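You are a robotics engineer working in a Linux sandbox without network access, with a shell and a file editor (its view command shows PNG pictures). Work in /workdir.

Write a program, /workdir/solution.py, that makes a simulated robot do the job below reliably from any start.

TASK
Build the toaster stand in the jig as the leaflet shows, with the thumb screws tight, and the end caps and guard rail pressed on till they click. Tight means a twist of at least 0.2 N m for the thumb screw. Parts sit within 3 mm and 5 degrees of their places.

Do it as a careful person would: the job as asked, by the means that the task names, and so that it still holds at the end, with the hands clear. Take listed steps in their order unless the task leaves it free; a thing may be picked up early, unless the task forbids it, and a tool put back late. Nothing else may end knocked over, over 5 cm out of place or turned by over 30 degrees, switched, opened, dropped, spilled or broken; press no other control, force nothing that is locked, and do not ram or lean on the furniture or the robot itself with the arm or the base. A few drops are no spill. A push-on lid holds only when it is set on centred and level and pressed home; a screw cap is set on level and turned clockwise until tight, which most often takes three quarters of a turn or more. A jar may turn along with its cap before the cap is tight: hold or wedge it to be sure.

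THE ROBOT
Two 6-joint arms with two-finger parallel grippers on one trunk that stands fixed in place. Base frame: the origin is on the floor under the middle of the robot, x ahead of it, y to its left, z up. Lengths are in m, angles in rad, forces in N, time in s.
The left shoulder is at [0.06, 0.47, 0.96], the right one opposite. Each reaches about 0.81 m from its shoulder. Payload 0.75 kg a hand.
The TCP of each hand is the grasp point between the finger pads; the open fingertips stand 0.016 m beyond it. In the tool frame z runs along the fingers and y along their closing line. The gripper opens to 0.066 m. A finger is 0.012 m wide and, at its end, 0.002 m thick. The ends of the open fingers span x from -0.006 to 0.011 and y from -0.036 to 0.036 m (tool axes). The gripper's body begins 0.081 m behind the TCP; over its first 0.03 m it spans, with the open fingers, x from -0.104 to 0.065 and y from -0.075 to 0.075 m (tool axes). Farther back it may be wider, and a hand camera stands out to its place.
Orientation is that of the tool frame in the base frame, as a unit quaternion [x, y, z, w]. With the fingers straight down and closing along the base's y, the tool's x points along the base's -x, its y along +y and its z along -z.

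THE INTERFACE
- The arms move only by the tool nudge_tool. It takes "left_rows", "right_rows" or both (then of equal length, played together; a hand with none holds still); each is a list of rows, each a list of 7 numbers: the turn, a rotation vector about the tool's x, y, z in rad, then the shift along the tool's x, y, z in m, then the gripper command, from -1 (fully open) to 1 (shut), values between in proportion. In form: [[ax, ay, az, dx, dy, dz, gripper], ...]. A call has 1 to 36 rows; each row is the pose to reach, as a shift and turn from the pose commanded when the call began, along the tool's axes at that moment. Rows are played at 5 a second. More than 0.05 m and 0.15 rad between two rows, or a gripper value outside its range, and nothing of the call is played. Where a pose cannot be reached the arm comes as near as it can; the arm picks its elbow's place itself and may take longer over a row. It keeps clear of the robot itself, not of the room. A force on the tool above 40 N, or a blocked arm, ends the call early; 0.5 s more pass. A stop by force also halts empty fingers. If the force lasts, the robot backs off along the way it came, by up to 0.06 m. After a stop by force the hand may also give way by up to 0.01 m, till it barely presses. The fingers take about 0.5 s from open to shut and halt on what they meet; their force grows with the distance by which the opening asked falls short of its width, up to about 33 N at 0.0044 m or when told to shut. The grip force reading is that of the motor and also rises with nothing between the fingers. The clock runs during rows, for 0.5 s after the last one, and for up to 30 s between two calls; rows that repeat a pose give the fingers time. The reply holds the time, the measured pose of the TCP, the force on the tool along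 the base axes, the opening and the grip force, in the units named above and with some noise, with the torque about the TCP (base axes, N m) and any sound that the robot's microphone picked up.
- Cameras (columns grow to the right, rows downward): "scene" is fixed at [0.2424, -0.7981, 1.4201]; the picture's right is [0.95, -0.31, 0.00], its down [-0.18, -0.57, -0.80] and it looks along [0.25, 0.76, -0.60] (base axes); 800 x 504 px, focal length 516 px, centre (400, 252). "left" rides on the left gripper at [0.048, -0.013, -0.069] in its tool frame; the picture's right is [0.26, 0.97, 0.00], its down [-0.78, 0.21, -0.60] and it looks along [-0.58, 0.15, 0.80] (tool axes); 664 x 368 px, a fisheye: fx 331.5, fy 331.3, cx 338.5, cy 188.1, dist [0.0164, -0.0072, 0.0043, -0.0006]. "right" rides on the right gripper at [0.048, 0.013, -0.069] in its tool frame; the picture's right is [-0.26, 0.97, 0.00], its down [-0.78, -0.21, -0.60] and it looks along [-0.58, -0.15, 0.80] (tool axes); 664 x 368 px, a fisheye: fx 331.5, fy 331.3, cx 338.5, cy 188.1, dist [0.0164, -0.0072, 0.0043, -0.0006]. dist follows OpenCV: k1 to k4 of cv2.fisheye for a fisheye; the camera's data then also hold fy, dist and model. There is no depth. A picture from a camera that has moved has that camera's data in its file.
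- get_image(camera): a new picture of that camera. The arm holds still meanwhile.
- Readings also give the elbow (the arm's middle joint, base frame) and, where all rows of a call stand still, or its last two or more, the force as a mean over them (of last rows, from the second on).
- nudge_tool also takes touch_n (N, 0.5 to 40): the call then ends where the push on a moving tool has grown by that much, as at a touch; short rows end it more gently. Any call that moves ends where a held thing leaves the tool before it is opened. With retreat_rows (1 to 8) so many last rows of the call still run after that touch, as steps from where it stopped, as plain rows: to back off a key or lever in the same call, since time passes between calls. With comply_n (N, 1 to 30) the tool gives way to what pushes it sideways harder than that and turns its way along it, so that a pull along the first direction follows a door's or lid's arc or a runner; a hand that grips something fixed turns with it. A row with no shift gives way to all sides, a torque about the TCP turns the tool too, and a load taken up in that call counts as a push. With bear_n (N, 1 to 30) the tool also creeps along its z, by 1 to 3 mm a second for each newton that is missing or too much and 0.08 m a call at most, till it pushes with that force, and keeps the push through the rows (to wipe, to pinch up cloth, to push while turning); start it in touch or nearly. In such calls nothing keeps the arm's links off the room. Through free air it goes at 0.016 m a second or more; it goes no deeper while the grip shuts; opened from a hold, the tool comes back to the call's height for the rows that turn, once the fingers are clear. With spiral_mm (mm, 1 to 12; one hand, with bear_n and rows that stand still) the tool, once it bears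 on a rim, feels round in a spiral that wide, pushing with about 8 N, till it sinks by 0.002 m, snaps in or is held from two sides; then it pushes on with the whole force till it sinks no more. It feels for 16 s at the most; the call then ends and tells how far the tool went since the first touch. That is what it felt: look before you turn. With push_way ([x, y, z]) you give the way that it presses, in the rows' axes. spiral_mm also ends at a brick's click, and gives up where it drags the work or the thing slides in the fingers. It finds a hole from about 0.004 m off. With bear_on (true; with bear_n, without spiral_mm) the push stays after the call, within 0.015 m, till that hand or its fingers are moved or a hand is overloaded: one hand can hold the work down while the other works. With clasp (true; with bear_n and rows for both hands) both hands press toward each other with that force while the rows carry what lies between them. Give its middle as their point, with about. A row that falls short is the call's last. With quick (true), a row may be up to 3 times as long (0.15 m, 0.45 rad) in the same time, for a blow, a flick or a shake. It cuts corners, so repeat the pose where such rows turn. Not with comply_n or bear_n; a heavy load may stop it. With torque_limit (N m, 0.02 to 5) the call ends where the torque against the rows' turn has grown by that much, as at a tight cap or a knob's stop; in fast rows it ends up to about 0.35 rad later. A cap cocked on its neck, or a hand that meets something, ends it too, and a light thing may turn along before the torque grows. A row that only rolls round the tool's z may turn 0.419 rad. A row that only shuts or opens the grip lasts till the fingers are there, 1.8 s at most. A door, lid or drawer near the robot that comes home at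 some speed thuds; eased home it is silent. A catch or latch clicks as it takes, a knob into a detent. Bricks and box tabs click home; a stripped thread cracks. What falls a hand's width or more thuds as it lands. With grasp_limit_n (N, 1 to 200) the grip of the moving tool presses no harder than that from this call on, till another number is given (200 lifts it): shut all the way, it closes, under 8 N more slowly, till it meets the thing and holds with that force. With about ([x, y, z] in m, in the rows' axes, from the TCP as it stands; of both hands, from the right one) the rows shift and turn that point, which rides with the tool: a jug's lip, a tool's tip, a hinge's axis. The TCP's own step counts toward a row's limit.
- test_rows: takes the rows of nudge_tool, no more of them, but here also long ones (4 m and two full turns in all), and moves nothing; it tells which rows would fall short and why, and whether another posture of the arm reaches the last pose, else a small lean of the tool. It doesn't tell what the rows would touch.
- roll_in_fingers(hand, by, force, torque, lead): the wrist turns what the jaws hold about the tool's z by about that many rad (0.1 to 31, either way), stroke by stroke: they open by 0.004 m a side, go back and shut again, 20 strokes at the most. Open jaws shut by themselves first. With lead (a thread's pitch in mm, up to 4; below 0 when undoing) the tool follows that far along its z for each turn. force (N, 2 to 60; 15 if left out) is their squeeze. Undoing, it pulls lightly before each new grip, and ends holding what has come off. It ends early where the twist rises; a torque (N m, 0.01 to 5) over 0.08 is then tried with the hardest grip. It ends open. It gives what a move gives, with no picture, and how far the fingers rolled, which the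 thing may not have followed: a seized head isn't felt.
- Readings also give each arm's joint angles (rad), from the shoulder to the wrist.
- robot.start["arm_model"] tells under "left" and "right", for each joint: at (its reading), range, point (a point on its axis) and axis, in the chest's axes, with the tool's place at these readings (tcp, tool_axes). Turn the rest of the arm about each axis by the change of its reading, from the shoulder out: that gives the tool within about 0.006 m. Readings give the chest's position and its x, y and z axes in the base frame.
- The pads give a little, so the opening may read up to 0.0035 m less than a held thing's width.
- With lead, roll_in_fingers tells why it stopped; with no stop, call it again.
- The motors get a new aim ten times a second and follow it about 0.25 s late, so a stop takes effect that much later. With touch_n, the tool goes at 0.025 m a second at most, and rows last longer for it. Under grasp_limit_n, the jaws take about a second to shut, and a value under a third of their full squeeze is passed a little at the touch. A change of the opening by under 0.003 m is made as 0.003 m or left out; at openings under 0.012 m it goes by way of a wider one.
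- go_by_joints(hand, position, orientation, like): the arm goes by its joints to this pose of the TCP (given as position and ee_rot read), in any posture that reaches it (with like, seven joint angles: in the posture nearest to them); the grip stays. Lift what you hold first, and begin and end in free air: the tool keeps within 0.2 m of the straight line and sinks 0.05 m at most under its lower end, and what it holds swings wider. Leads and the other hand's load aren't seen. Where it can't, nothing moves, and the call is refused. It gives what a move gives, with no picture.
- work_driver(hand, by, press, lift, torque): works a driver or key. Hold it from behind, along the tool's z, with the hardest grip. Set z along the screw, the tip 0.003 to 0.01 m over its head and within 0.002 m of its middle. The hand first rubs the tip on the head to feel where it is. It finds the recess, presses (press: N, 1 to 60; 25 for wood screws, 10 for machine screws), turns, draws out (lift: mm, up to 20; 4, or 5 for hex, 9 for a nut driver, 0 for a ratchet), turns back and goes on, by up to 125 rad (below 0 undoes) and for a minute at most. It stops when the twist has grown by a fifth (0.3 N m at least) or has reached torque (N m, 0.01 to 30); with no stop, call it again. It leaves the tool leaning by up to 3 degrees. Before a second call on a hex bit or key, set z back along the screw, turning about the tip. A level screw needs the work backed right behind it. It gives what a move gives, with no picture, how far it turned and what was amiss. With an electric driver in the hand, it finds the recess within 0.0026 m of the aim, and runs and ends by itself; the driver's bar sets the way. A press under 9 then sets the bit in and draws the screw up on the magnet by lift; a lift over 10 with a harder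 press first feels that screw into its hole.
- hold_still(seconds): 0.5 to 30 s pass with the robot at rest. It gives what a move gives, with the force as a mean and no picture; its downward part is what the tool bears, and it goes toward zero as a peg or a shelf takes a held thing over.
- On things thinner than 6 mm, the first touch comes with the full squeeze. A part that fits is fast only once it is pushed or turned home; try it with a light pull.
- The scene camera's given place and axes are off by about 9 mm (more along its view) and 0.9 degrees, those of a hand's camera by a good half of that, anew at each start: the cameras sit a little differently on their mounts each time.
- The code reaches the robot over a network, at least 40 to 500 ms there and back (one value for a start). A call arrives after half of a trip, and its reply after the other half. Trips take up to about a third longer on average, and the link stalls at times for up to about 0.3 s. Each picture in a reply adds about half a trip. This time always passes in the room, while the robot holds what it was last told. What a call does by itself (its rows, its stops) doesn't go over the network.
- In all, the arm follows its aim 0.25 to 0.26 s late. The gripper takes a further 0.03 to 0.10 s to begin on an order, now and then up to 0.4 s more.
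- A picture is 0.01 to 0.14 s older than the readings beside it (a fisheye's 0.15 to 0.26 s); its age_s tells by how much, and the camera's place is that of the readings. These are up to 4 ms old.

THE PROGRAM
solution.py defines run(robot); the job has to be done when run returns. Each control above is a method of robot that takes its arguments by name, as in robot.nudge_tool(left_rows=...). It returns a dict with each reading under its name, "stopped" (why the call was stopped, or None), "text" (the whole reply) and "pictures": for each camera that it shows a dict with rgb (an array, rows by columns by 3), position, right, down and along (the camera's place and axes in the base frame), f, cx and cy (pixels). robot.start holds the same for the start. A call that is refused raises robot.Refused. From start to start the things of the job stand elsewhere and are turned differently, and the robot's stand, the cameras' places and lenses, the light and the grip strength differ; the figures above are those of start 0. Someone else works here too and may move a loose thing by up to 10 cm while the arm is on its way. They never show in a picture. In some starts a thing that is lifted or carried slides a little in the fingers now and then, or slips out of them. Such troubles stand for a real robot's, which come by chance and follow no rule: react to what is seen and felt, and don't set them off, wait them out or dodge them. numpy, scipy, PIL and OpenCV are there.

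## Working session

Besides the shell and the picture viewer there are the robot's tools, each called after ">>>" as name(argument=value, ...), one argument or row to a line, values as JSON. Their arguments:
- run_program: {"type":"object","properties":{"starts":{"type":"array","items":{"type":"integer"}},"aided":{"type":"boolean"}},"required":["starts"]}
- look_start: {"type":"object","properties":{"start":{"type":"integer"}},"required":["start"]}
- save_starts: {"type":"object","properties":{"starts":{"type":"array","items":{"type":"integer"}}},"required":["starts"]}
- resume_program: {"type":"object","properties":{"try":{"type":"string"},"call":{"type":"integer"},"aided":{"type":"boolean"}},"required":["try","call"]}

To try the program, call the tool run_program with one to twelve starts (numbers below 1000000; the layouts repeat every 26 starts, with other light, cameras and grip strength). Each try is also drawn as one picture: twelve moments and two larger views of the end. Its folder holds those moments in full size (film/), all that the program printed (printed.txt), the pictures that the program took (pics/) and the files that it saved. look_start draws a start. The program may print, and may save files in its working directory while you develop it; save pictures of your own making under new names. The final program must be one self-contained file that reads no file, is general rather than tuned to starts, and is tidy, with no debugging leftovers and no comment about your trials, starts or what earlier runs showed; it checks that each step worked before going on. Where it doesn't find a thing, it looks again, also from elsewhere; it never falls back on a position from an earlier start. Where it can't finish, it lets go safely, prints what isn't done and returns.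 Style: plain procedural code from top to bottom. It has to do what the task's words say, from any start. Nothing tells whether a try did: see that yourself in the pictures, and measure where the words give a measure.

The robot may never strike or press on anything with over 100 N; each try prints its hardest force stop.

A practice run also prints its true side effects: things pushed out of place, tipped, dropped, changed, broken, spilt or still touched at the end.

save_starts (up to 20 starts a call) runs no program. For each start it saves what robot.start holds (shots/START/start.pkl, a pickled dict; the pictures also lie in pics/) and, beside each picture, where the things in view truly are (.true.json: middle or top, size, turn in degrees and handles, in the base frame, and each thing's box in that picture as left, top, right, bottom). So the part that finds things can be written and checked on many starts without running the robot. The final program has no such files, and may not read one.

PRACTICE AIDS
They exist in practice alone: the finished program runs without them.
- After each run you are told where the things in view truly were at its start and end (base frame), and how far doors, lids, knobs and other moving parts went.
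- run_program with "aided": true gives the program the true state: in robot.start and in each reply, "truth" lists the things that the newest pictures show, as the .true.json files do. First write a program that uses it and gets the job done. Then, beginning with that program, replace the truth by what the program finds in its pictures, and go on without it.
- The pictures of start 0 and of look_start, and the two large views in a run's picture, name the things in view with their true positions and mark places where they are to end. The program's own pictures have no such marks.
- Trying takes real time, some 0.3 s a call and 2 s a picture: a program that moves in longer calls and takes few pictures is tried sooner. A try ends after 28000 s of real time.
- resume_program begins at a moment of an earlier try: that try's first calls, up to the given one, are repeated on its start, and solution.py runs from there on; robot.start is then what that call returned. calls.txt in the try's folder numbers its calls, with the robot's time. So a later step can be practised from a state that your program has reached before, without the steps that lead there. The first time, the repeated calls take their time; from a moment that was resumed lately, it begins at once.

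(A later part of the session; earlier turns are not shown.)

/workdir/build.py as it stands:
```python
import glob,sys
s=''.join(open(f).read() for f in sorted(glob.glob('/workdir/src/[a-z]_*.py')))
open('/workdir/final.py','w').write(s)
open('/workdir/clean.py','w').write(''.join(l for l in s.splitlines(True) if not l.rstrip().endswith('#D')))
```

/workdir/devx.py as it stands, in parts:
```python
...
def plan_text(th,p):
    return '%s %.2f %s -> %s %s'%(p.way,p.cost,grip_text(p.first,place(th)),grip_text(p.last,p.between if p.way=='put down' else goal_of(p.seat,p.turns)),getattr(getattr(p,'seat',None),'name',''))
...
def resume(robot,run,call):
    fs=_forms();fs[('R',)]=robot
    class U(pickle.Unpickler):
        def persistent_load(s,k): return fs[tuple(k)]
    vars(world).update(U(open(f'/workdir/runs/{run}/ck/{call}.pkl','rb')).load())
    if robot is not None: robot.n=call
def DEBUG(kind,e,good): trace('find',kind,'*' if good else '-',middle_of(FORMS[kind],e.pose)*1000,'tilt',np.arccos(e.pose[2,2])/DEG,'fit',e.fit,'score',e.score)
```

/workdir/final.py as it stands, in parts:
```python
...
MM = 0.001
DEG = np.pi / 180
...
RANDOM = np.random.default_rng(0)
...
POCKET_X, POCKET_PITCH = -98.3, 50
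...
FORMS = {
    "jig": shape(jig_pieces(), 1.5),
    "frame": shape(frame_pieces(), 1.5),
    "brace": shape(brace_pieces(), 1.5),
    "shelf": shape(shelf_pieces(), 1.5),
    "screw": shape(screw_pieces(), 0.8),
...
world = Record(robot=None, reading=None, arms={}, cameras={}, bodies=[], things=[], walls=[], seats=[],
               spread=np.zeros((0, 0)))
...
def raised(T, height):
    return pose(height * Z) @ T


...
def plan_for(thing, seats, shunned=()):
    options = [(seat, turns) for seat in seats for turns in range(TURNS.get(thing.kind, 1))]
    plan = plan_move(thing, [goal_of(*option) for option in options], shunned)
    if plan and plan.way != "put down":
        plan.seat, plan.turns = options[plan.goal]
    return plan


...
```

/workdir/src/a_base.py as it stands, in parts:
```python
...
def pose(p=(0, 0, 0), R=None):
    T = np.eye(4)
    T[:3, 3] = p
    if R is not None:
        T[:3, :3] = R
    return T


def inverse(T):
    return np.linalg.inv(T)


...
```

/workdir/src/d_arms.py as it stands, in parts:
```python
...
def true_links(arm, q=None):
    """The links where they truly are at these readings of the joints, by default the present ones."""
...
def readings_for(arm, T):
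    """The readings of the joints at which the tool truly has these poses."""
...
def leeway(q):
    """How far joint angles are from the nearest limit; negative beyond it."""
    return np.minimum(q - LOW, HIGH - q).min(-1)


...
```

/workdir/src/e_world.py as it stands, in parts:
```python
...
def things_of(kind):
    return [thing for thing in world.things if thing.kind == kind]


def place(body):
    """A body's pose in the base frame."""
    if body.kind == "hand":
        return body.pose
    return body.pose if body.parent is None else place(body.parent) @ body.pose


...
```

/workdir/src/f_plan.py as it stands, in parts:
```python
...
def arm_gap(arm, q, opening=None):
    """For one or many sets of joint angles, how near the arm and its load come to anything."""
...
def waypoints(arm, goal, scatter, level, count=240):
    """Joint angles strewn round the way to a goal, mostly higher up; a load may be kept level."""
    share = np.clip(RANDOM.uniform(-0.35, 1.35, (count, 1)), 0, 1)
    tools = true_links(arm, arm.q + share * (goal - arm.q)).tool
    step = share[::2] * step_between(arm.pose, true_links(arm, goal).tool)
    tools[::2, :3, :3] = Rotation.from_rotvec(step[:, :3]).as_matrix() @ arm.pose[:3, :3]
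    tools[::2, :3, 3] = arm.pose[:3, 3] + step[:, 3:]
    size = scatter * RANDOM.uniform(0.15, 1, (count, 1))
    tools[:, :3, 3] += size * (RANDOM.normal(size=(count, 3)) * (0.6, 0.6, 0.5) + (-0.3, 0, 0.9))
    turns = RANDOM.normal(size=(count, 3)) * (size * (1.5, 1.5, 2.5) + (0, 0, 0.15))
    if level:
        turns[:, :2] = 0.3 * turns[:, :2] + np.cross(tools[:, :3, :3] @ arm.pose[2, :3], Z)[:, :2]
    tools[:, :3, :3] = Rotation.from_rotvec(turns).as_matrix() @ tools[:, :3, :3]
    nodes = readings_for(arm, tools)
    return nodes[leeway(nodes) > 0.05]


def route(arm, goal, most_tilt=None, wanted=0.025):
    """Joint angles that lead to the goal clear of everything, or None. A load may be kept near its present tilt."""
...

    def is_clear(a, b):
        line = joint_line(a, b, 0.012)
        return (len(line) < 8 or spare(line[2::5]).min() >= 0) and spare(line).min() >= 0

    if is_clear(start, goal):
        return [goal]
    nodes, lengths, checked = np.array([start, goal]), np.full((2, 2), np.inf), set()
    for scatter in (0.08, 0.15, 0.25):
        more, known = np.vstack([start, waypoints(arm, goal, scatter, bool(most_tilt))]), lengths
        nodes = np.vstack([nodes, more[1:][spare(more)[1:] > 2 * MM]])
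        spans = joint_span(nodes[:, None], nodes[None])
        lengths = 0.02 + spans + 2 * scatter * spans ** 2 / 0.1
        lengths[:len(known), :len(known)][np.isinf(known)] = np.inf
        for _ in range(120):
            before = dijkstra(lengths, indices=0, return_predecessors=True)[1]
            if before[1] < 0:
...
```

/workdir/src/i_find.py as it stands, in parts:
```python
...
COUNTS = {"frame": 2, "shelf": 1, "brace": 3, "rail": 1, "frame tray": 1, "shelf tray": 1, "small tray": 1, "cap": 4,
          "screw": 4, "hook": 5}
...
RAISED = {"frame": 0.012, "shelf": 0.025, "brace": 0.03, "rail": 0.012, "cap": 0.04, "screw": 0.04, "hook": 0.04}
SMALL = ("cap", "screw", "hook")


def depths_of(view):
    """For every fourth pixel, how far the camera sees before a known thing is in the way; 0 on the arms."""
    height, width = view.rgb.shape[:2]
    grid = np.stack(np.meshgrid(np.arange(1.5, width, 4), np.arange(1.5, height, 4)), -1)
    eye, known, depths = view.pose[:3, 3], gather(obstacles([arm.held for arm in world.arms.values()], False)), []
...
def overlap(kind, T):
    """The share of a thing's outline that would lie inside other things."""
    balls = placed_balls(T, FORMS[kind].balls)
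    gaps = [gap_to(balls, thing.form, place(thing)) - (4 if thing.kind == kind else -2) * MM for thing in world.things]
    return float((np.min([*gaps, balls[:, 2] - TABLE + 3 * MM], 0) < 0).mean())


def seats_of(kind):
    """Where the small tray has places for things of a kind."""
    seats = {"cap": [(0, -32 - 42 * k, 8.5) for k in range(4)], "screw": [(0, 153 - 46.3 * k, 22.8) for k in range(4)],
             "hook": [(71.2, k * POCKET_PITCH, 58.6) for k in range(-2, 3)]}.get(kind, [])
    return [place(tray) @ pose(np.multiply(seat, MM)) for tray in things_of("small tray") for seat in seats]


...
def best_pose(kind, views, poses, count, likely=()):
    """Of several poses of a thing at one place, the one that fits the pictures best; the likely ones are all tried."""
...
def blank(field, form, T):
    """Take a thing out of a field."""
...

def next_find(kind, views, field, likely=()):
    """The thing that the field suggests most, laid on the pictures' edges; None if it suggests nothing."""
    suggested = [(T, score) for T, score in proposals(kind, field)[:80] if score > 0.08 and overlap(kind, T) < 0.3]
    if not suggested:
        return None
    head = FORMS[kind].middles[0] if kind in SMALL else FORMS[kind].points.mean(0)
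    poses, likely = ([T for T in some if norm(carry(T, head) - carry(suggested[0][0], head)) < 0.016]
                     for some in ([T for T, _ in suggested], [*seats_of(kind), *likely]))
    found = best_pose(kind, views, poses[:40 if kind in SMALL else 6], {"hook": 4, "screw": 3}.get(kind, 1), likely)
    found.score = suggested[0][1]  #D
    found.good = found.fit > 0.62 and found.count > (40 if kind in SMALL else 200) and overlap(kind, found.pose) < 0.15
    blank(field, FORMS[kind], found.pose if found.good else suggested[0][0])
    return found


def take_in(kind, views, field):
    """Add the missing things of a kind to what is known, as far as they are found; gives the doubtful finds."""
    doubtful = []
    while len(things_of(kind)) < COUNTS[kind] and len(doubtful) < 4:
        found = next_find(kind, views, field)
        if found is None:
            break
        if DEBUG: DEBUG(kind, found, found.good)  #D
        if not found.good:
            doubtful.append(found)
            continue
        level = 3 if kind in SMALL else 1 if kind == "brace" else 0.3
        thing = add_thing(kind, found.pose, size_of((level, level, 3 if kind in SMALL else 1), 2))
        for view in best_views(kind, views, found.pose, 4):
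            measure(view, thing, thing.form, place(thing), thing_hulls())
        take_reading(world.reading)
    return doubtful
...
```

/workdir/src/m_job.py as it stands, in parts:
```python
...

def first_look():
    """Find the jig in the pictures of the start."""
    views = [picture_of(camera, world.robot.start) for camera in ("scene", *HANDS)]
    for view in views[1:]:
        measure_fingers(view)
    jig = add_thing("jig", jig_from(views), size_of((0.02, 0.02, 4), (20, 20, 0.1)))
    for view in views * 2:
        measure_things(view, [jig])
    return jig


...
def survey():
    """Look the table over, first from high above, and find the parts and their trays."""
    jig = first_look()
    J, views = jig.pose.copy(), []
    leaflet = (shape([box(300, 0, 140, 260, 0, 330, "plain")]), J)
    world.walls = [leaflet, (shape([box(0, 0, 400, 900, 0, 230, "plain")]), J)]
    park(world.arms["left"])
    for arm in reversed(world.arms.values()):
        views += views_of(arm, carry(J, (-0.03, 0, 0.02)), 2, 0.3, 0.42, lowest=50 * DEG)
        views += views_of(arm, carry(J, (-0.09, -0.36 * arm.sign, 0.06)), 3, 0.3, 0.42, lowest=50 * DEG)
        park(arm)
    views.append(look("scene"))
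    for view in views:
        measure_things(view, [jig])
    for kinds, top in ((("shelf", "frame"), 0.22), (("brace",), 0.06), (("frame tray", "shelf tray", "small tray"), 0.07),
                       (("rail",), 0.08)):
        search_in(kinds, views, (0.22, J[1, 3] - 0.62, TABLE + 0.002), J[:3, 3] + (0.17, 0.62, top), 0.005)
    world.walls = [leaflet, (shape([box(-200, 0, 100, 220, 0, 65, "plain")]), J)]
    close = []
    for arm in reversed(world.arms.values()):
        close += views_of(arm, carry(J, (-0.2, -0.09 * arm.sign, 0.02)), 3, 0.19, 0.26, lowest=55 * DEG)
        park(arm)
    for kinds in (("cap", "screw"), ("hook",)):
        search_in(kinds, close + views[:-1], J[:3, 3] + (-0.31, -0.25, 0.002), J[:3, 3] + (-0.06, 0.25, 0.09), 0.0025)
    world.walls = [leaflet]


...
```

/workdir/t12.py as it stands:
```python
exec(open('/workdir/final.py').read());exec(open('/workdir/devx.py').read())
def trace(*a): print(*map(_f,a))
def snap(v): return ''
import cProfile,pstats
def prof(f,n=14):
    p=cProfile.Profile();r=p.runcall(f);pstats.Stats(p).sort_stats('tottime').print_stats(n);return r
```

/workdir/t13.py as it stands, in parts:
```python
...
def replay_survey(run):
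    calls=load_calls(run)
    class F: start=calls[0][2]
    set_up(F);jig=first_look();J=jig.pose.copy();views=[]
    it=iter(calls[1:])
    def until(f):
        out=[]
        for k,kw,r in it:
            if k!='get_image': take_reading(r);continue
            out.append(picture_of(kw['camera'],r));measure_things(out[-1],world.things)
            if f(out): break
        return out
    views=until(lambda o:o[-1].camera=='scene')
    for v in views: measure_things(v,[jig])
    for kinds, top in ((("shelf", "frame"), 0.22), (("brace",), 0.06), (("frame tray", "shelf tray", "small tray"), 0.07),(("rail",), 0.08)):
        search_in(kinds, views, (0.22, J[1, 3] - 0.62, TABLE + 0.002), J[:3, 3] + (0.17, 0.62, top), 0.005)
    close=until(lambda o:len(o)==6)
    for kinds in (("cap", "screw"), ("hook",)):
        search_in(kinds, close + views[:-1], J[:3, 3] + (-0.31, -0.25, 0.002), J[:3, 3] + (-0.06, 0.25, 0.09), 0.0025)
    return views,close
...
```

```bash
cd /workdir; python - <<'E'
import re
s=open('src/m_job.py').read()
s=s.replace('''    for kinds, top in ((("shelf", "frame"), 0.22), (("brace",), 0.06), (("frame tray", "shelf tray", "small tray"), 0.07),
                       (("rail",), 0.08)):''','''    for kinds, top in LARGE_SEARCHES:''')
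s=s.replace('''def first_look():''','''LARGE_SEARCHES = ((("shelf", "frame"), 0.22), (("frame tray", "shelf tray", "small tray"), 0.07), (("brace", "rail"), 0.08))


def first_look():''')
open('src/m_job.py','w').write(s)
s=open('t13.py').read()
s=s.replace('''((("shelf", "frame"), 0.22), (("brace",), 0.06), (("frame tray", "shelf tray", "small tray"), 0.07),(("rail",), 0.08))''','LARGE_SEARCHES')
open('t13.py','w').write(s)
E
python build.py; (python t13.py 011_start3 011_start6 011_start8 012_start10 > /tmp/a.txt &  python t13.py 011_start9 011_start10 012_start9 > /tmp/b.txt; wait); cat /tmp/a.txt /tmp/b.txt
```

```text
011_start3 sh*0.77/1904 fr*0.73/2049 fr*0.78/1651 fr*0.79/1059 sh*0.85/621 sm*0.83/1414 br*0.82/363 br-0.49/405 br-0.24/495 br*0.85/452 br-0.20/574 br-0.23/413 ra*0.83/412 ca*0.86/118t0 ca*0.84/156t1 ca*0.91/106t26 ca*0.75/140t1 sc*0.81/182t68 sc*0.83/161t1 sc*0.83/161t1 sc*0.83/121t1 ho*0.83/428t84 ho*0.82/390t84 ho*0.84/338t83 ho*0.79/276t3 ho-0.32/230t167 ho-0.41/226t120 ho*0.84/371t92 [('brace', 2)] 37s
011_start6 sh*0.85/1681 fr*0.74/2037 fr*0.82/1616 fr*0.80/1058 sh*0.92/661 sm*0.83/1475 br*0.87/451 br*0.93/395 br*0.92/312 ra-0.77/367 ra-0.48/224 ra-0.47/152 ra-0.31/305 ca*0.84/180t1 ca*0.88/176t1 ca*0.87/147t2 ca*0.92/138t1 sc*0.77/169t72 sc*0.81/157t1 sc*0.83/145t105 sc*0.79/161t68 ho*0.84/412t84 ho*0.81/363t82 ho*0.85/340t83 ho*0.88/265t2 ho*0.87/274t2 [('rail', 0)] 33s
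011_start8 sh*0.82/1652 fr*0.73/1854 fr*0.72/1623 fr*0.82/1161 sh*0.90/608 sm*0.83/1439 br*0.79/490 br*0.84/382 br*0.87/374 ra*0.84/386 ca*0.88/176t1 ca*0.89/160t0 ca*0.87/146t2 ca*0.81/173t90 sc*0.80/209t72 sc*0.78/163t0 sc*0.81/107t16 sc*0.84/117t1 ho*0.84/396t85 ho*0.83/385t84 ho*0.86/246t82 ho*0.83/230t2 ho*0.85/167t2 [] 32s
012_start10 sh*0.78/1841 fr*0.77/1634 fr*0.80/1863 fr*0.81/1268 sh*0.86/518 sm*0.79/1479 br*0.84/552 br*0.94/506 br*0.93/447 ra*0.79/353 ca*0.83/152t3 ca*0.89/154t1 ca*0.82/200t1 ca*0.82/187t91 sc*0.79/139t1 sc*0.74/212t110 sc*0.76/220t103 sc*0.78/131t73 ho*0.86/298t84 ho*0.77/417t85 ho*0.86/216t2 ho*0.84/388t82 ho-0.42/280t163 ho*0.81/273t1 [] 27s
011_start9 sh*0.82/1433 fr*0.75/1725 fr*0.80/1484 fr*0.83/1219 sh*0.89/509 sm*0.79/1399 br*0.92/470 br-0.51/426 br*0.84/452 br*0.87/493 ra*0.68/388 ca*0.85/192t1 ca*0.82/161t1 ca*0.88/137t1 ca*0.88/152t1 sc*0.71/122t49 sc*0.87/119t2 sc*0.86/156t0 sc*0.82/82t2 ho*0.78/344t84 ho*0.83/356t88 ho-0.34/186t78 ho*0.83/243t2 ho*0.81/384t106 ho-0.50/248t169 ho-0.35/299t88 ho-0.39/245t68 [('hook', 4)] 38s
011_start10 sh*0.76/1861 fr*0.76/1635 fr*0.80/1906 fr*0.81/1228 sh*0.89/520 sm*0.79/1290 br*0.92/529 br*0.86/556 br*0.90/507 ra*0.76/282 ca*0.83/160t2 ca*0.81/171t3 ca*0.86/144t2 ca*0.78/173t90 sc*0.80/151t1 sc*0.81/155t71 sc*0.79/200t111 sc*0.77/225t103 ho*0.86/290t84 ho*0.86/334t83 ho*0.77/399t84 ho*0.85/175t3 ho*0.80/203t1 [] 35s
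012_start9 sh*0.81/1629 fr*0.77/2125 fr*0.78/1749 fr*0.82/1106 sh*0.89/506 sm*0.81/1441 br*0.83/403 br*0.90/367 br-0.41/417 br*0.87/385 ra*0.80/307 ca*0.86/145t2 ca*0.88/153t1 ca*0.85/155t1 ca*0.83/130t2 sc*0.90/135t0 sc*0.86/117t1 sc*0.88/115t1 sc*0.87/110t2 ho*0.86/360t83 ho*0.85/419t89 ho*0.84/216t2 ho*0.81/405t105 ho-0.50/207t164 ho-0.35/236t77 ho-0.37/269t96 ho-0.28/293t85 [('hook', 4)] 34s
```

```bash
cd /workdir; python - <<'E'
s=open('src/i_find.py').read()
s=s.replace('''    """Where the small tray has places for things of a kind."""
    seats = {"cap": [(0, -32 - 42 * k, 8.5) for k in range(4)], "screw": [(0, 153 - 46.3 * k, 22.8) for k in range(4)],
             "hook": [(71.2, k * POCKET_PITCH, 58.6) for k in range(-2, 3)]}.get(kind, [])
    return [place(tray) @ pose(np.multiply(seat, MM)) for tray in things_of("small tray") for seat in seats]
''','''    """Where the trays have places for things of a kind."""
    tray, places = TRAY_PLACES.get(kind, (None, []))
    return [place(each) @ pose(np.multiply(at, MM)) for each in things_of(tray) for at in places]
''')
s=s.replace('''SMALL = ("cap", "screw", "hook")
''','''SMALL = ("cap", "screw", "hook")
TRAY_PLACES = {"cap": ("small tray", [(0, -32 - 42 * k, 8.5) for k in range(4)]),
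               "screw": ("small tray", [(0, 153 - 46.3 * k, 22.8) for k in range(4)]),
               "hook": ("small tray", [(71.2, k * POCKET_PITCH, 58.6) for k in range(-2, 3)]),
               "brace": ("frame tray", [(0, 54 + 44 * k, 24) for k in range(3)]),
               "rail": ("shelf tray", [(0, 143, 8.5)])}
''')
s=s.replace('''    doubtful = []
    while len(things_of(kind)) < COUNTS[kind] and len(doubtful) < 4:
        found = next_find(kind, views, field)
''','''    doubtful, usual = [], [] if kind in SMALL else seats_of(kind)
    while len(things_of(kind)) < COUNTS[kind] and len(doubtful) < 5:
        found = judged(kind, best_pose(kind, views, [usual.pop()], 1), field) if usual else next_find(kind, views, field)
''')
s=s.replace('''    found.score = suggested[0][1]  #D
    found.good = found.fit > 0.62 and found.count > (40 if kind in SMALL else 200) and overlap(kind, found.pose) < 0.15
    blank(field, FORMS[kind], found.pose if found.good else suggested[0][0])
    return found
''','''    if not judged(kind, found, field).good:
        blank(field, FORMS[kind], suggested[0][0])
    return found
''')
s=s.replace('''def next_find(kind''','''def judged(kind, found, field):
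    found.good = found.fit > 0.62 and found.count > (40 if kind in SMALL else 200) and overlap(kind, found.pose) < 0.15
    if found.good:
        blank(field, FORMS[kind], found.pose)
    return found


def next_find(kind''')
open('src/i_find.py','w').write(s)
s=open('devx.py').read()
s=s.replace(",'score',e.score","")
open('devx.py','w').write(s)
E
python build.py; (python t13.py 011_start3 011_start6 011_start8 012_start10 > /tmp/a.txt &  python t13.py 011_start9 011_start10 012_start9 > /tmp/b.txt; wait); cut -c1-200 /tmp/a.txt /tmp/b.txt; tail -5 runs/012_start9/log.txt
```

```text
011_start3 sh*0.77/1904 fr*0.73/2049 fr*0.78/1651 fr*0.79/1059 sh*0.85/621 sm*0.83/1414 br*0.89/398 br*0.88/433 br*0.86/362 ra*0.84/432 ca*0.87/145t1 ca*0.83/172t1 ca*0.85/117t16 ca*0.79/150t0 sc*0.82
011_start6 sh*0.85/1679 fr*0.75/2036 fr*0.83/1611 fr*0.79/1057 sh*0.92/663 sm*0.83/1471 br*0.92/400 br*0.92/304 br*0.87/453 ra*0.80/381 ca*0.86/173t1 ca*0.88/178t1 ca*0.87/130t6 ca*0.92/142t3 sc*0.81/
011_start8 sh*0.82/1653 fr*0.73/1853 fr*0.74/1616 fr*0.82/1158 sh*0.90/609 sm*0.83/1439 br*0.88/371 br*0.83/364 br*0.80/514 ra*0.84/388 ca*0.88/170t1 ca*0.90/159t1 ca*0.84/144t3 ca*0.79/180t89 sc*0.80
012_start10 sh*0.78/1836 fr*0.77/1633 fr*0.80/1873 fr*0.82/1268 sh*0.85/517 sm*0.79/1477 br*0.94/509 br*0.93/497 br*0.84/494 ra-0.47/304 ra*0.78/356 ca*0.80/160t1 ca*0.90/175t1 ca*0.81/185t1 ca*0.82/1
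011_start9 sh*0.82/1433 fr*0.75/1725 fr*0.80/1484 fr*0.83/1219 sh*0.89/509 sm*0.79/1399 br*0.85/503 br*0.91/468 br*0.81/453 ra*0.74/367 ca*0.88/177t1 ca*0.80/146t1 ca*0.87/137t1 ca*0.87/142t2 sc*0.82/
011_start10 sh*0.76/1861 fr*0.75/1637 fr*0.80/1906 fr*0.81/1229 sh*0.89/519 sm*0.79/1289 br*0.92/516 br*0.92/525 br*0.86/520 ra*0.80/289 ca*0.86/136t1 ca*0.83/152t0 ca*0.86/145t2 ca*0.86/147t91 sc*0.8
012_start9 sh*0.82/1628 fr*0.76/2125 fr*0.83/1742 fr*0.82/1107 sh*0.90/505 sm*0.80/1437 br*0.87/388 br*0.90/368 br*0.84/458 ra*0.86/296 ca*0.84/163t0 ca*0.85/163t1 ca*0.89/152t1 ca*0.84/133t1 sc*0.88/
49 131/46 PLAN frame 1 hand over 2.09 r t91 az58 m5 [-20  -4 163] -> l t30 az-0 m9 [ 19   0 164] left side frame
49 151/66 no route
49 170/85 no route
49 170/85 TROUBLE no way there
49 170/85 CK end
```

```bash
cd /workdir; cat > t14.py <<'E'
exec(open('/workdir/t12.py').read())
resume(None,'012_start9',49)
arm=world.arms['right'];th=arm.held
for k in range(6):
    p=plan_for(th,[s for s in world.seats if not s.thing][:1]);print(plan_text(th,p))
    q=readings_for(arm,p.between@inverse(th.pose));t=time.time()
    print(arm.q,q,arm_gap(arm,np.array([arm.q,q])))
    r=route(arm,q,most_tilt=25*DEG);print(None if r is None else len(r),'%.1fs'%(time.time()-t))
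E
python t14.py
```

```text
Traceback (most recent call last):
  File "/workdir/t14.py", line 5, in <module>
    p=plan_for(th,[s for s in world.seats if not s.thing][:1]);print(plan_text(th,p))
  File "<string>", line 1964, in plan_for
  File "<string>", line 1873, in plan_move
  File "<string>", line 1791, in costs_at
  File "<string>", line 1766, in room_cost
  File "<string>", line 1760, in gap
  File "<string>", line 1085, in room_gap
  File "<string>", line 1059, in gaps_to
AttributeError: 'types.SimpleNamespace' object has no attribute 'low'
```

```bash
cd /workdir; sed -i "s/^arm=world.arms\['right'\]/world.walls=[(shape([box(300,0,140,260,0,330,'plain')]),world.walls[0][1])];arm=world.arms['right']/" t14.py; python t14.py
```

```text
hand over 2.08 r t91 az58 m5 [-20  -4 163] -> l t40 az-0 m9 [ 19   0 163] left side frame
[-0.586  0.461  2.097  1.628  1.564 -0.955] [ 0.66   0.798  1.408  1.918  1.388 -0.751] [0.023 0.034]
None 1.7s
hand over 1.98 r t91 az58 m5 [-20  -4 163] -> l t30 az-0 m9 [ 19   0 164] left side frame
[-0.586  0.461  2.097  1.628  1.564 -0.955] [ 0.572  0.674  1.443  1.565  1.542 -0.538] [0.023 0.036]
None 1.8s
hand over 2.07 r t91 az58 m5 [-20  -4 163] -> l t30 az-0 m9 [ 19   0 164] left side frame
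[-0.586  0.461  2.097  1.628  1.564 -0.955] [ 0.763  0.865  1.082  1.749  1.356 -0.282] [0.023 0.04 ]
3 1.2s
hand over 2.04 r t91 az58 m5 [-20  -4 163] -> l t40 az-0 m9 [ 19   0 163] left side frame
[-0.586  0.461  2.097  1.628  1.564 -0.955] [ 0.583  0.799  1.166  1.585  1.493 -0.377] [0.023 0.039]
3 0.8s
hand over 2.02 r t91 az58 m5 [-20  -4 163] -> l t30 az-0 m9 [ 19   0 164] left side frame
[-0.586  0.461  2.097  1.628  1.564 -0.955] [ 0.821  0.825  1.094  1.792  1.038 -0.458] [0.023 0.04 ]
4 0.9s
hand over 2.04 r t91 az58 m5 [-20  -4 163] -> l t30 az-0 m9 [ 19   0 164] left side frame
[-0.586  0.461  2.097  1.628  1.564 -0.955] [ 0.743  0.711  1.325  1.771  1.021 -0.386] [0.023 0.038]
4 1.8s
```

```bash
cd /workdir; cat >> t14.py <<'E'
    if r is None:
        for sc in (.08,.15,.25):
            w=waypoints(arm,q,sc,True);g=arm_gap(arm,w);T=true_links(arm,w).tool
            print(sc,len(w),(g>.025).sum(),(T[:,2,:3]@arm.pose[2,:3]>np.cos(25*DEG)).sum())
        print(arm.pose,true_links(arm,q).tool,[ (t.name,place(t)[:3,3]) for t in world.things if t.kind in('frame','jig')])
        for h in (0,.02,.05,.1,.15,.2):
            qq=readings_for(arm,raised(arm.pose,h));print(h,qq,leeway(qq),arm_gap(arm,qq[None]))
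        break
E
python t14.py
```

```text
hand over 2.08 r t91 az58 m5 [-20  -4 163] -> l t40 az-0 m9 [ 19   0 163] left side frame
[-0.586  0.461  2.097  1.628  1.564 -0.955] [ 0.66   0.798  1.408  1.918  1.388 -0.751] [0.023 0.034]
None 1.5s
0.08 233 134 233
0.15 213 139 213
0.25 185 129 185
[[-0.849 -0.004  0.528  0.465]
 [ 0.528 -0.008  0.849 -0.49 ]
 [ 0.     1.     0.009  0.953]
 [ 0.     0.     0.     1.   ]] [[-0.929 -0.056 -0.366  0.378]
 [-0.353 -0.157  0.922  0.028]
 [-0.109  0.986  0.126  0.974]
 [ 0.     0.     0.     1.   ]] [('jig 1', array([ 0.553, -0.041,  0.74 ])), ('frame 1', array([ 0.485, -0.486,  0.791])), ('frame 2', array([ 0.486, -0.419,  0.748]))]
0 [-0.586  0.461  2.097  1.628  1.564 -0.955] 0.5955967419132773 [0.023]
0.02 [-0.586  0.405  2.097  1.629  1.565 -0.898] 0.5952310669077014 [0.04]
0.05 [-0.586  0.325  2.089  1.631  1.565 -0.81 ] 0.5947787147525039 [0.035]
0.1 [-0.586  0.206  2.052  1.634  1.566 -0.654] 0.5943541009080324 [0.036]
0.15 [-0.586  0.11   1.987  1.637  1.566 -0.494] 0.5944165767776355 [0.04]
0.2 [-0.586  0.038  1.896  1.64   1.565 -0.331] 0.5949973879644206 [0.04]
```

```bash
cd /workdir; python - <<'E'
s=open('src/f_plan.py').read()
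s=s.replace('''    size = scatter * RANDOM.uniform(0.15, 1, (count, 1))
    tools[:, :3, 3] += size * (RANDOM.normal(size=(count, 3)) * (0.6, 0.6, 0.5) + (-0.3, 0, 0.9))
''','''    size = scatter * RANDOM.uniform(0, 1, (count, 1))
    tools[:, :3, 3] += size * (RANDOM.normal(size=(count, 3)) * (0.6, 0.6, 0.4) + (-0.3, 0, 0))
    tools[:, 2, 3] += RANDOM.uniform(0, 0.1 + 1.1 * scatter, count)
''')
s=s.replace("for scatter in (0.08, 0.15, 0.25):","for scatter in (0.08, 0.16, 0.25):")
open('src/f_plan.py','w').write(s)
E
python build.py; python t14.py | grep -v '^\['
```

```text
hand over 2.08 r t91 az58 m5 [-20  -4 163] -> l t40 az-0 m9 [ 19   0 163] left side frame
3 0.3s
hand over 2.11 r t91 az58 m5 [-20  -4 163] -> l t40 az-0 m9 [ 19   0 163] left side frame
4 0.2s
hand over 1.94 r t91 az58 m5 [-20  -4 163] -> l t40 az-0 m9 [ 19   0 163] left side frame
3 0.6s
hand over 2.13 r t91 az58 m5 [-20  -4 163] -> l t40 az-0 m9 [ 19   0 163] left side frame
3 0.4s
hand over 2.04 r t91 az58 m5 [-20  -4 163] -> l t40 az-0 m9 [ 19   0 163] left side frame
4 0.2s
hand over 2.18 r t91 az58 m5 [-20  -4 163] -> l t30 az-0 m9 [ 19   0 164] left side frame
3 0.7s
```

>>> run_program(
  starts=[10,9,6,13],
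)

```text
start 10: the program ran to its end; ended at 263 s after 103 calls; force stops 0; side effects: ts brace2 is still touched; picture: runs/013_start10/film.png
truly, at the start (base frame, m): assembly jig middle [0.553, -0.24, 0.764], turned -90.0 degrees; side frame middle [0.468, -0.61, 0.851], turned 90.0 degrees; side frame middle [0.468, -0.675, 0.851], turned 90.0 degrees; cross brace middle [0.468, -0.468, 0.764], turned 0.0 degrees; cross brace middle [0.468, -0.512, 0.764], turned 0.0 degrees; cross brace middle [0.468, -0.556, 0.764], turned 0.0 degrees; steel shelf middle [0.473, 0.072, 0.77], turned 0.0 degrees; utensil hook middle [0.359, -0.227, 0.754], turned 81.0 degrees; utensil hook middle [0.368, -0.19, 0.784], turned -92.0 degrees; utensil hook middle [0.373, -0.102, 0.754], turned 161.0 degrees; utensil hook middle [0.368, -0.29, 0.784], turned -90.0 degrees; utensil hook middle [0.373, -0.403, 0.754], turned 101.0 degrees; guard rail middle [0.473, 0.215, 0.781], turned 0.0 degrees; thumb screw middle [0.308, -0.053, 0.749], turned 61.0 degrees; end cap middle [0.311, -0.272, 0.758], turned -90.0 degrees; thumb screw middle [0.285, -0.13, 0.758], turned -128.0 degrees
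truly, at the end (base frame, m): assembly jig middle [0.553, -0.24, 0.764], turned -90.0 degrees; side frame middle [0.553, -0.11, 0.854], turned -90.0 degrees; side frame middle [0.553, -0.37, 0.854], turned 90.0 degrees; cross brace middle [0.468, -0.468, 0.764], turned 0.0 degrees; cross brace middle [0.468, -0.512, 0.764], turned 0.0 degrees; cross brace middle [0.472, -0.558, 0.803], turned 0.0 degrees; steel shelf middle [0.473, 0.072, 0.77], turned 0.0 degrees; utensil hook middle [0.359, -0.227, 0.754], turned 81.0 degrees; utensil hook middle [0.368, -0.19, 0.784], turned -92.0 degrees; utensil hook middle [0.373, -0.102, 0.754], turned 161.0 degrees; utensil hook middle [0.368, -0.29, 0.784], turned -90.0 degrees; utensil hook middle [0.373, -0.403, 0.754], turned 101.0 degrees; guard rail middle [0.473, 0.215, 0.781], turned 0.0 degrees; thumb screw middle [0.308, -0.053, 0.749], turned 61.0 degrees; end cap middle [0.311, -0.272, 0.758], turned -90.0 degrees; thumb screw middle [0.285, -0.13, 0.758], turned -128.0 degrees

start 9: the program ran to its end; ended at 304 s after 125 calls; force stops 0; side effects: ts brace2 is still touched; picture: runs/013_start9/film.png
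truly, at the start (base frame, m): assembly jig middle [0.553, -0.04, 0.764], turned -90.0 degrees; side frame middle [0.487, -0.409, 0.851], turned 89.0 degrees; side frame middle [0.486, -0.473, 0.851], turned 89.0 degrees; cross brace middle [0.491, -0.266, 0.764], turned -1.0 degrees; cross brace middle [0.49, -0.31, 0.764], turned -1.0 degrees; cross brace middle [0.488, -0.354, 0.764], turned -1.0 degrees; steel shelf middle [0.501, 0.269, 0.77], turned 1.0 degrees; utensil hook middle [0.378, 0.118, 0.754], turned 156.0 degrees; utensil hook middle [0.351, -0.17, 0.754], turned 92.0 degrees; utensil hook middle [0.337, -0.019, 0.755], turned -6.0 degrees; utensil hook middle [0.402, -0.038, 0.756], turned -165.0 degrees; utensil hook middle [0.361, -0.139, 0.784], turned -89.0 degrees; guard rail middle [0.499, 0.412, 0.781], turned 1.0 degrees; thumb screw middle [0.298, 0.113, 0.77], turned -89.0 degrees; end cap middle [0.302, -0.072, 0.758], turned -89.0 degrees; thumb screw middle [0.299, 0.067, 0.77], turned -89.0 degrees
truly, at the end (base frame, m): assembly jig middle [0.553, -0.04, 0.764], turned -90.0 degrees; side frame middle [0.553, -0.17, 0.855], turned 90.0 degrees; side frame middle [0.553, 0.09, 0.854], turned -90.0 degrees; cross brace middle [0.491, -0.266, 0.764], turned -1.0 degrees; cross brace middle [0.49, -0.31, 0.764], turned -1.0 degrees; cross brace middle [0.487, -0.352, 0.797], turned -1.0 degrees; steel shelf middle [0.501, 0.269, 0.77], turned 1.0 degrees; utensil hook middle [0.378, 0.118, 0.754], turned 156.0 degrees; utensil hook middle [0.351, -0.17, 0.754], turned 92.0 degrees; utensil hook middle [0.337, -0.019, 0.755], turned -6.0 degrees; utensil hook middle [0.402, -0.038, 0.756], turned -165.0 degrees; utensil hook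 middle [0.361, -0.139, 0.784], turned -89.0 degrees; guard rail middle [0.499, 0.412, 0.781], turned 1.0 degrees; end cap middle [0.302, -0.072, 0.758], turned -89.0 degrees; end cap middle [0.303, -0.114, 0.758], turned -89.0 degrees; end cap middle [0.304, -0.156, 0.758], turned -89.0 degrees

start 6: the program ran to its end; ended at 246 s after 110 calls; force stops 0; side effects: ts brace1 is still touched; picture: runs/013_start6/film.png
truly, at the start (base frame, m): assembly jig middle [0.553, -0.19, 0.764], turned -90.0 degrees; side frame middle [0.468, -0.56, 0.851], turned 90.0 degrees; side frame middle [0.468, -0.625, 0.851], turned 90.0 degrees; cross brace middle [0.468, -0.418, 0.764], turned 0.0 degrees; cross brace middle [0.468, -0.462, 0.764], turned 0.0 degrees; cross brace middle [0.468, -0.506, 0.764], turned 0.0 degrees; steel shelf middle [0.473, 0.122, 0.77], turned 0.0 degrees; utensil hook middle [0.368, -0.09, 0.784], turned -90.0 degrees; utensil hook middle [0.377, -0.347, 0.754], turned 123.0 degrees; utensil hook middle [0.368, -0.19, 0.784], turned -90.0 degrees; utensil hook middle [0.352, -0.117, 0.754], turned -6.0 degrees; utensil hook middle [0.355, -0.225, 0.754], turned 17.0 degrees; guard rail middle [0.473, 0.265, 0.781], turned 0.0 degrees; thumb screw middle [0.277, -0.066, 0.749], turned 23.0 degrees; end cap middle [0.311, -0.222, 0.758], turned -90.0 degrees; thumb screw middle [0.311, -0.083, 0.77], turned -90.0 degrees
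truly, at the end (base frame, m): assembly jig middle [0.553, -0.19, 0.764], turned -90.0 degrees; side frame middle [0.553, -0.06, 0.854], turned -90.0 degrees; side frame middle [0.553, -0.32, 0.854], turned 90.0 degrees; cross brace middle [0.468, -0.418, 0.764], turned 0.0 degrees; cross brace middle [0.469, -0.464, 0.8], turned 0.0 degrees; cross brace middle [0.468, -0.506, 0.764], turned 0.0 degrees; steel shelf middle [0.473, 0.122, 0.77], turned 0.0 degrees; utensil hook middle [0.368, -0.09, 0.784], turned -90.0 degrees; utensil hook middle [0.377, -0.347, 0.754], turned 123.0 degrees; utensil hook middle [0.368, -0.19, 0.784], turned -90.0 degrees; utensil hook middle [0.352, -0.117, 0.754], turned -6.0 degrees; utensil hook middle [0.355, -0.225, 0.754], turned 17.0 degrees; guard rail middle [0.473, 0.265, 0.781], turned 0.0 degrees; thumb screw middle [0.277, -0.066, 0.749], turned 23.0 degrees; end cap middle [0.311, -0.222, 0.758], turned -90.0 degrees; thumb screw middle [0.311, -0.083, 0.77], turned -90.0 degrees

start 13: the program ran to its end; ended at 141 s after 51 calls; force stops 0; side effects: ts frame0 is still touched; picture: runs/013_start13/film.png
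truly, at the start (base frame, m): assembly jig middle [0.553, -0.09, 0.764], turned -90.0 degrees; side frame middle [0.468, -0.46, 0.851], turned 90.0 degrees; side frame middle [0.468, -0.525, 0.851], turned 90.0 degrees; cross brace middle [0.517, -0.276, 0.747], turned -1.0 degrees; cross brace middle [0.468, -0.362, 0.764], turned 0.0 degrees; cross brace middle [0.468, -0.406, 0.764], turned 0.0 degrees; steel shelf middle [0.473, 0.222, 0.77], turned 0.0 degrees; utensil hook middle [0.36, -0.005, 0.754], turned -153.0 degrees; utensil hook middle [0.368, -0.04, 0.784], turned -90.0 degrees; utensil hook middle [0.367, -0.085, 0.754], turned 79.0 degrees; utensil hook middle [0.363, -0.139, 0.754], turned -88.0 degrees; utensil hook middle [0.35, -0.254, 0.754], turned 111.0 degrees; guard rail middle [0.473, 0.365, 0.781], turned 0.0 degrees; thumb screw middle [0.347, 0.071, 0.758], turned -97.0 degrees; end cap middle [0.311, -0.122, 0.758], turned -90.0 degrees; thumb screw middle [0.288, 0.043, 0.756], turned 117.0 degrees
truly, at the end (base frame, m): assembly jig middle [0.553, -0.09, 0.764], turned -90.0 degrees; side frame middle [0.471, -0.461, 0.891], turned 90.0 degrees; side frame middle [0.468, -0.525, 0.851], turned 90.0 degrees; cross brace middle [0.517, -0.276, 0.747], turned -1.0 degrees; cross brace middle [0.468, -0.362, 0.764], turned 0.0 degrees; cross brace middle [0.468, -0.406, 0.764], turned 0.0 degrees; steel shelf middle [0.473, 0.222, 0.77], turned 0.0 degrees; utensil hook middle [0.36, -0.005, 0.754], turned -153.0 degrees; utensil hook middle [0.368, -0.04, 0.784], turned -90.0 degrees; utensil hook middle [0.367, -0.085, 0.754], turned 79.0 degrees; utensil hook middle [0.363, -0.139, 0.754], turned -88.0 degrees; utensil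 hook middle [0.35, -0.254, 0.754], turned 111.0 degrees; guard rail middle [0.473, 0.365, 0.781], turned 0.0 degrees; thumb screw middle [0.347, 0.071, 0.758], turned -97.0 degrees; end cap middle [0.311, -0.122, 0.758], turned -90.0 degrees; thumb screw middle [0.288, 0.043, 0.756], turned 117.0 degrees
```

```bash
cd /workdir; for s in 10 6 13; do echo == $s; grep -v ' find ' runs/013_start$s/log.txt | tail -14; done; echo; grep -v ' find ' runs/013_start9/log.txt | grep -v 'bring\|sink'
```

```text
== 10
93 254/37 PLAN brace 3 direct 1.39 r t1 az-93 m9 [-37   0   6] -> r t0 az91 m9 [-37   0   6] back cross brace
95 258/37 pre-grasp brace 3 (0.91 228) 
96 259/37 bring 0.73 0.19
97 260/38 near (0.75 253) 
98 261/38 bring 1.17 0.71
99 262/38 shut 14.3 of 15.0
100 265/38 lifted 14.3 miss [-0.8 -3.2 1.6 -1.6 -4.0 3.9]
101 266/38 held (0.90 70) [0.0 0.0 0.0 0.0 0.0 0.0] op 14.3 
101 266/38 CK brace
101 266/38 PLAN brace 3 direct 0.72 r t3 az-87 m5 [-36   1   5] -> r t0 az48 m9 [-36   1   5] back cross brace
101 268/40 no route
103 278/41 no route
103 278/41 TROUBLE no way there
103 278/41 CK end
== 6
102 249/39 bring 0.73 -0.55
103 250/39 near (0.82 202) 
104 251/39 bring 1.37 0.13
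105 252/39 bring 1.70 0.25
106 253/39 bring 0.84 -0.69
107 254/39 shut 14.3 of 15.0
108 256/39 lifted 14.3 miss [0.8 -4.2 1.8 -5.1 5.6 7.3]
109 257/39 held (0.88 62) [0.0 0.0 0.0 0.0 0.0 0.0] op 14.3 
109 257/39 CK brace
109 257/39 PLAN brace 2 direct 1.46 r t15 az-3 m5 [-19   0  12] -> r t16 az90 m9 [-19   0  12] back cross brace
109 258/40 no route
110 266/42 no route
110 266/42 TROUBLE no way there
110 266/42 CK end
== 13
44 150/37 pre-grasp frame 2 (0.77 461) 
45 151/37 bring 1.58 0.04
46 152/37 bring 0.52 0.20
47 153/37 near (0.75 549) 
48 154/37 bring 0.76 0.23
49 155/37 shut 14.5 of 15.0
50 157/37 lifted 14.5 miss [0.1 -0.2 -1.1 -6.3 -2.2 18.2]
51 158/38 held (0.84 279) [0.0 0.0 0.0 0.0 0.0 0.0] op 14.5 
51 158/38 CK frame
51 158/38 PLAN frame 2 direct 1.40 r t90 az-90 m5 [ 62   3 163] -> r t90 az90 m9 [ 62   3 163] left side frame
51 160/39 no route
51 162/41 no route
51 162/41 TROUBLE no way there
51 162/41 CK end

41 135/38 CK frame
41 135/39 PLAN frame 1 hand over 2.01 r t20 az-1 m9 [  2   0 166] -> l t80 az-0 m9 [ 47   0 166] left side frame
43 152/39 pre-grasp frame 1 (0.82 266) 
45 154/39 near (0.84 377) 
47 157/39 shut 14.5 of 15.0
48 159/39 lifted 14.5 miss [0.1 0.5 -2.8 -2.9 2.5 10.6]
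49 160/39 held (0.85 222) [0.0 0.0 0.0 0.0 0.0 0.0] op 14.5 
49 160/39 CK frame
49 160/39 PLAN frame 1 hand over 1.96 r t20 az-3 m5 [  2   0 166] -> l t70 az-0 m9 [ 47   0 166] left side frame
52 175/41 held (0.82 278) [-0.2 -0.6 -0.2 0.5 -0.0 -0.1] op 14.5 
54 180/41 pre-grasp frame 1 (0.92 64) 
57 184/42 near (0.86 68) 
59 186/42 shut 14.5 of 15.0
64 196/42 held (0.90 33) [0.0 0.0 0.0 0.0 0.0 0.0] op 14.5 
64 196/42 CK frame
64 196/42 PLAN frame 1 direct 0.51 l t62 az-21 m5 [ 49   0 164] -> l t69 az-1 m9 [ 49   0 164] left side frame
65 199/42 CK hover
66 201/42 held (0.93 40) [-0.0 -0.2 0.0 -0.0 -0.0 0.0] op 14.5 
66 201/42 doubt 2.32
68 206/42 observer (0.81 385) (0.87 240) [-0.1 -0.7 -0.1 2.8 -0.0 0.8] op 14.5 
68 206/42 doubt 0.71
71 215/43 observer (0.85 357) (0.92 153) [-0.3 -0.7 -0.1 2.8 0.2 0.8] op 14.5 
71 215/43 doubt 0.53
86 240/43 left (1.00 42) [0.1 -0.5 -0.1 2.0 -0.1 1.6] 
86 240/43 CK frame
86 240/43 PLAN frame 2 direct 0.01 r t20 az-1 m9 [  2   0 166] -> r t20 az-0 m9 [  2   0 166] right side frame
88 245/43 pre-grasp frame 2 (0.86 309) 
92 249/44 near (0.85 380) 
94 251/44 shut 14.5 of 15.0
95 254/44 lifted 14.5 miss [2.3 2.9 -8.7 0.5 1.6 5.0]
96 255/44 held (0.87 191) [0.0 0.0 0.0 0.0 0.0 0.0] op 14.5 
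96 255/44 CK frame
96 255/44 PLAN frame 2 direct 0.00 r t20 az-2 m5 [  3   0 167] -> r t20 az-2 m9 [  3   0 167] right side frame
97 259/44 CK hover
98 260/44 held (0.82 227) [0.0 -0.1 -0.1 0.2 -0.0 -0.1] op 14.5 
98 260/44 doubt 0.67
100 265/45 observer (0.88 317) (0.87 140) [-0.0 -0.0 -0.1 0.3 0.0 -0.1] op 14.5 
100 265/45 doubt 0.58
111 284/45 left (0.89 179) [-0.1 0.1 -0.0 -0.0 -0.8 0.3] 
111 284/45 CK brace
111 284/45 PLAN brace 3 direct 5.71 r t35 az88 m5 [57 -6  8] -> r t35 az-1 m9 [57 -6  8] back cross brace
114 290/46 pre-grasp brace 3 (0.74 129) 
118 295/46 near (0.79 270) 
122 301/46 shut 19.6 of 20.9
123 303/46 lifted 19.6 miss [3.1 9.5 2.7 2.0 -0.9 0.5]
124 304/46 held (0.86 192) [0.0 0.0 0.0 0.0 0.0 0.0] op 19.6 
124 304/46 CK brace
124 304/46 PLAN brace 3 direct 3.98 r t35 az90 m5 [58 -6  8] -> r t34 az2 m9 [58 -6  8] back cross brace
124 306/48 no route
125 313/49 no route
125 313/49 TROUBLE no way there
125 313/49 CK end
```

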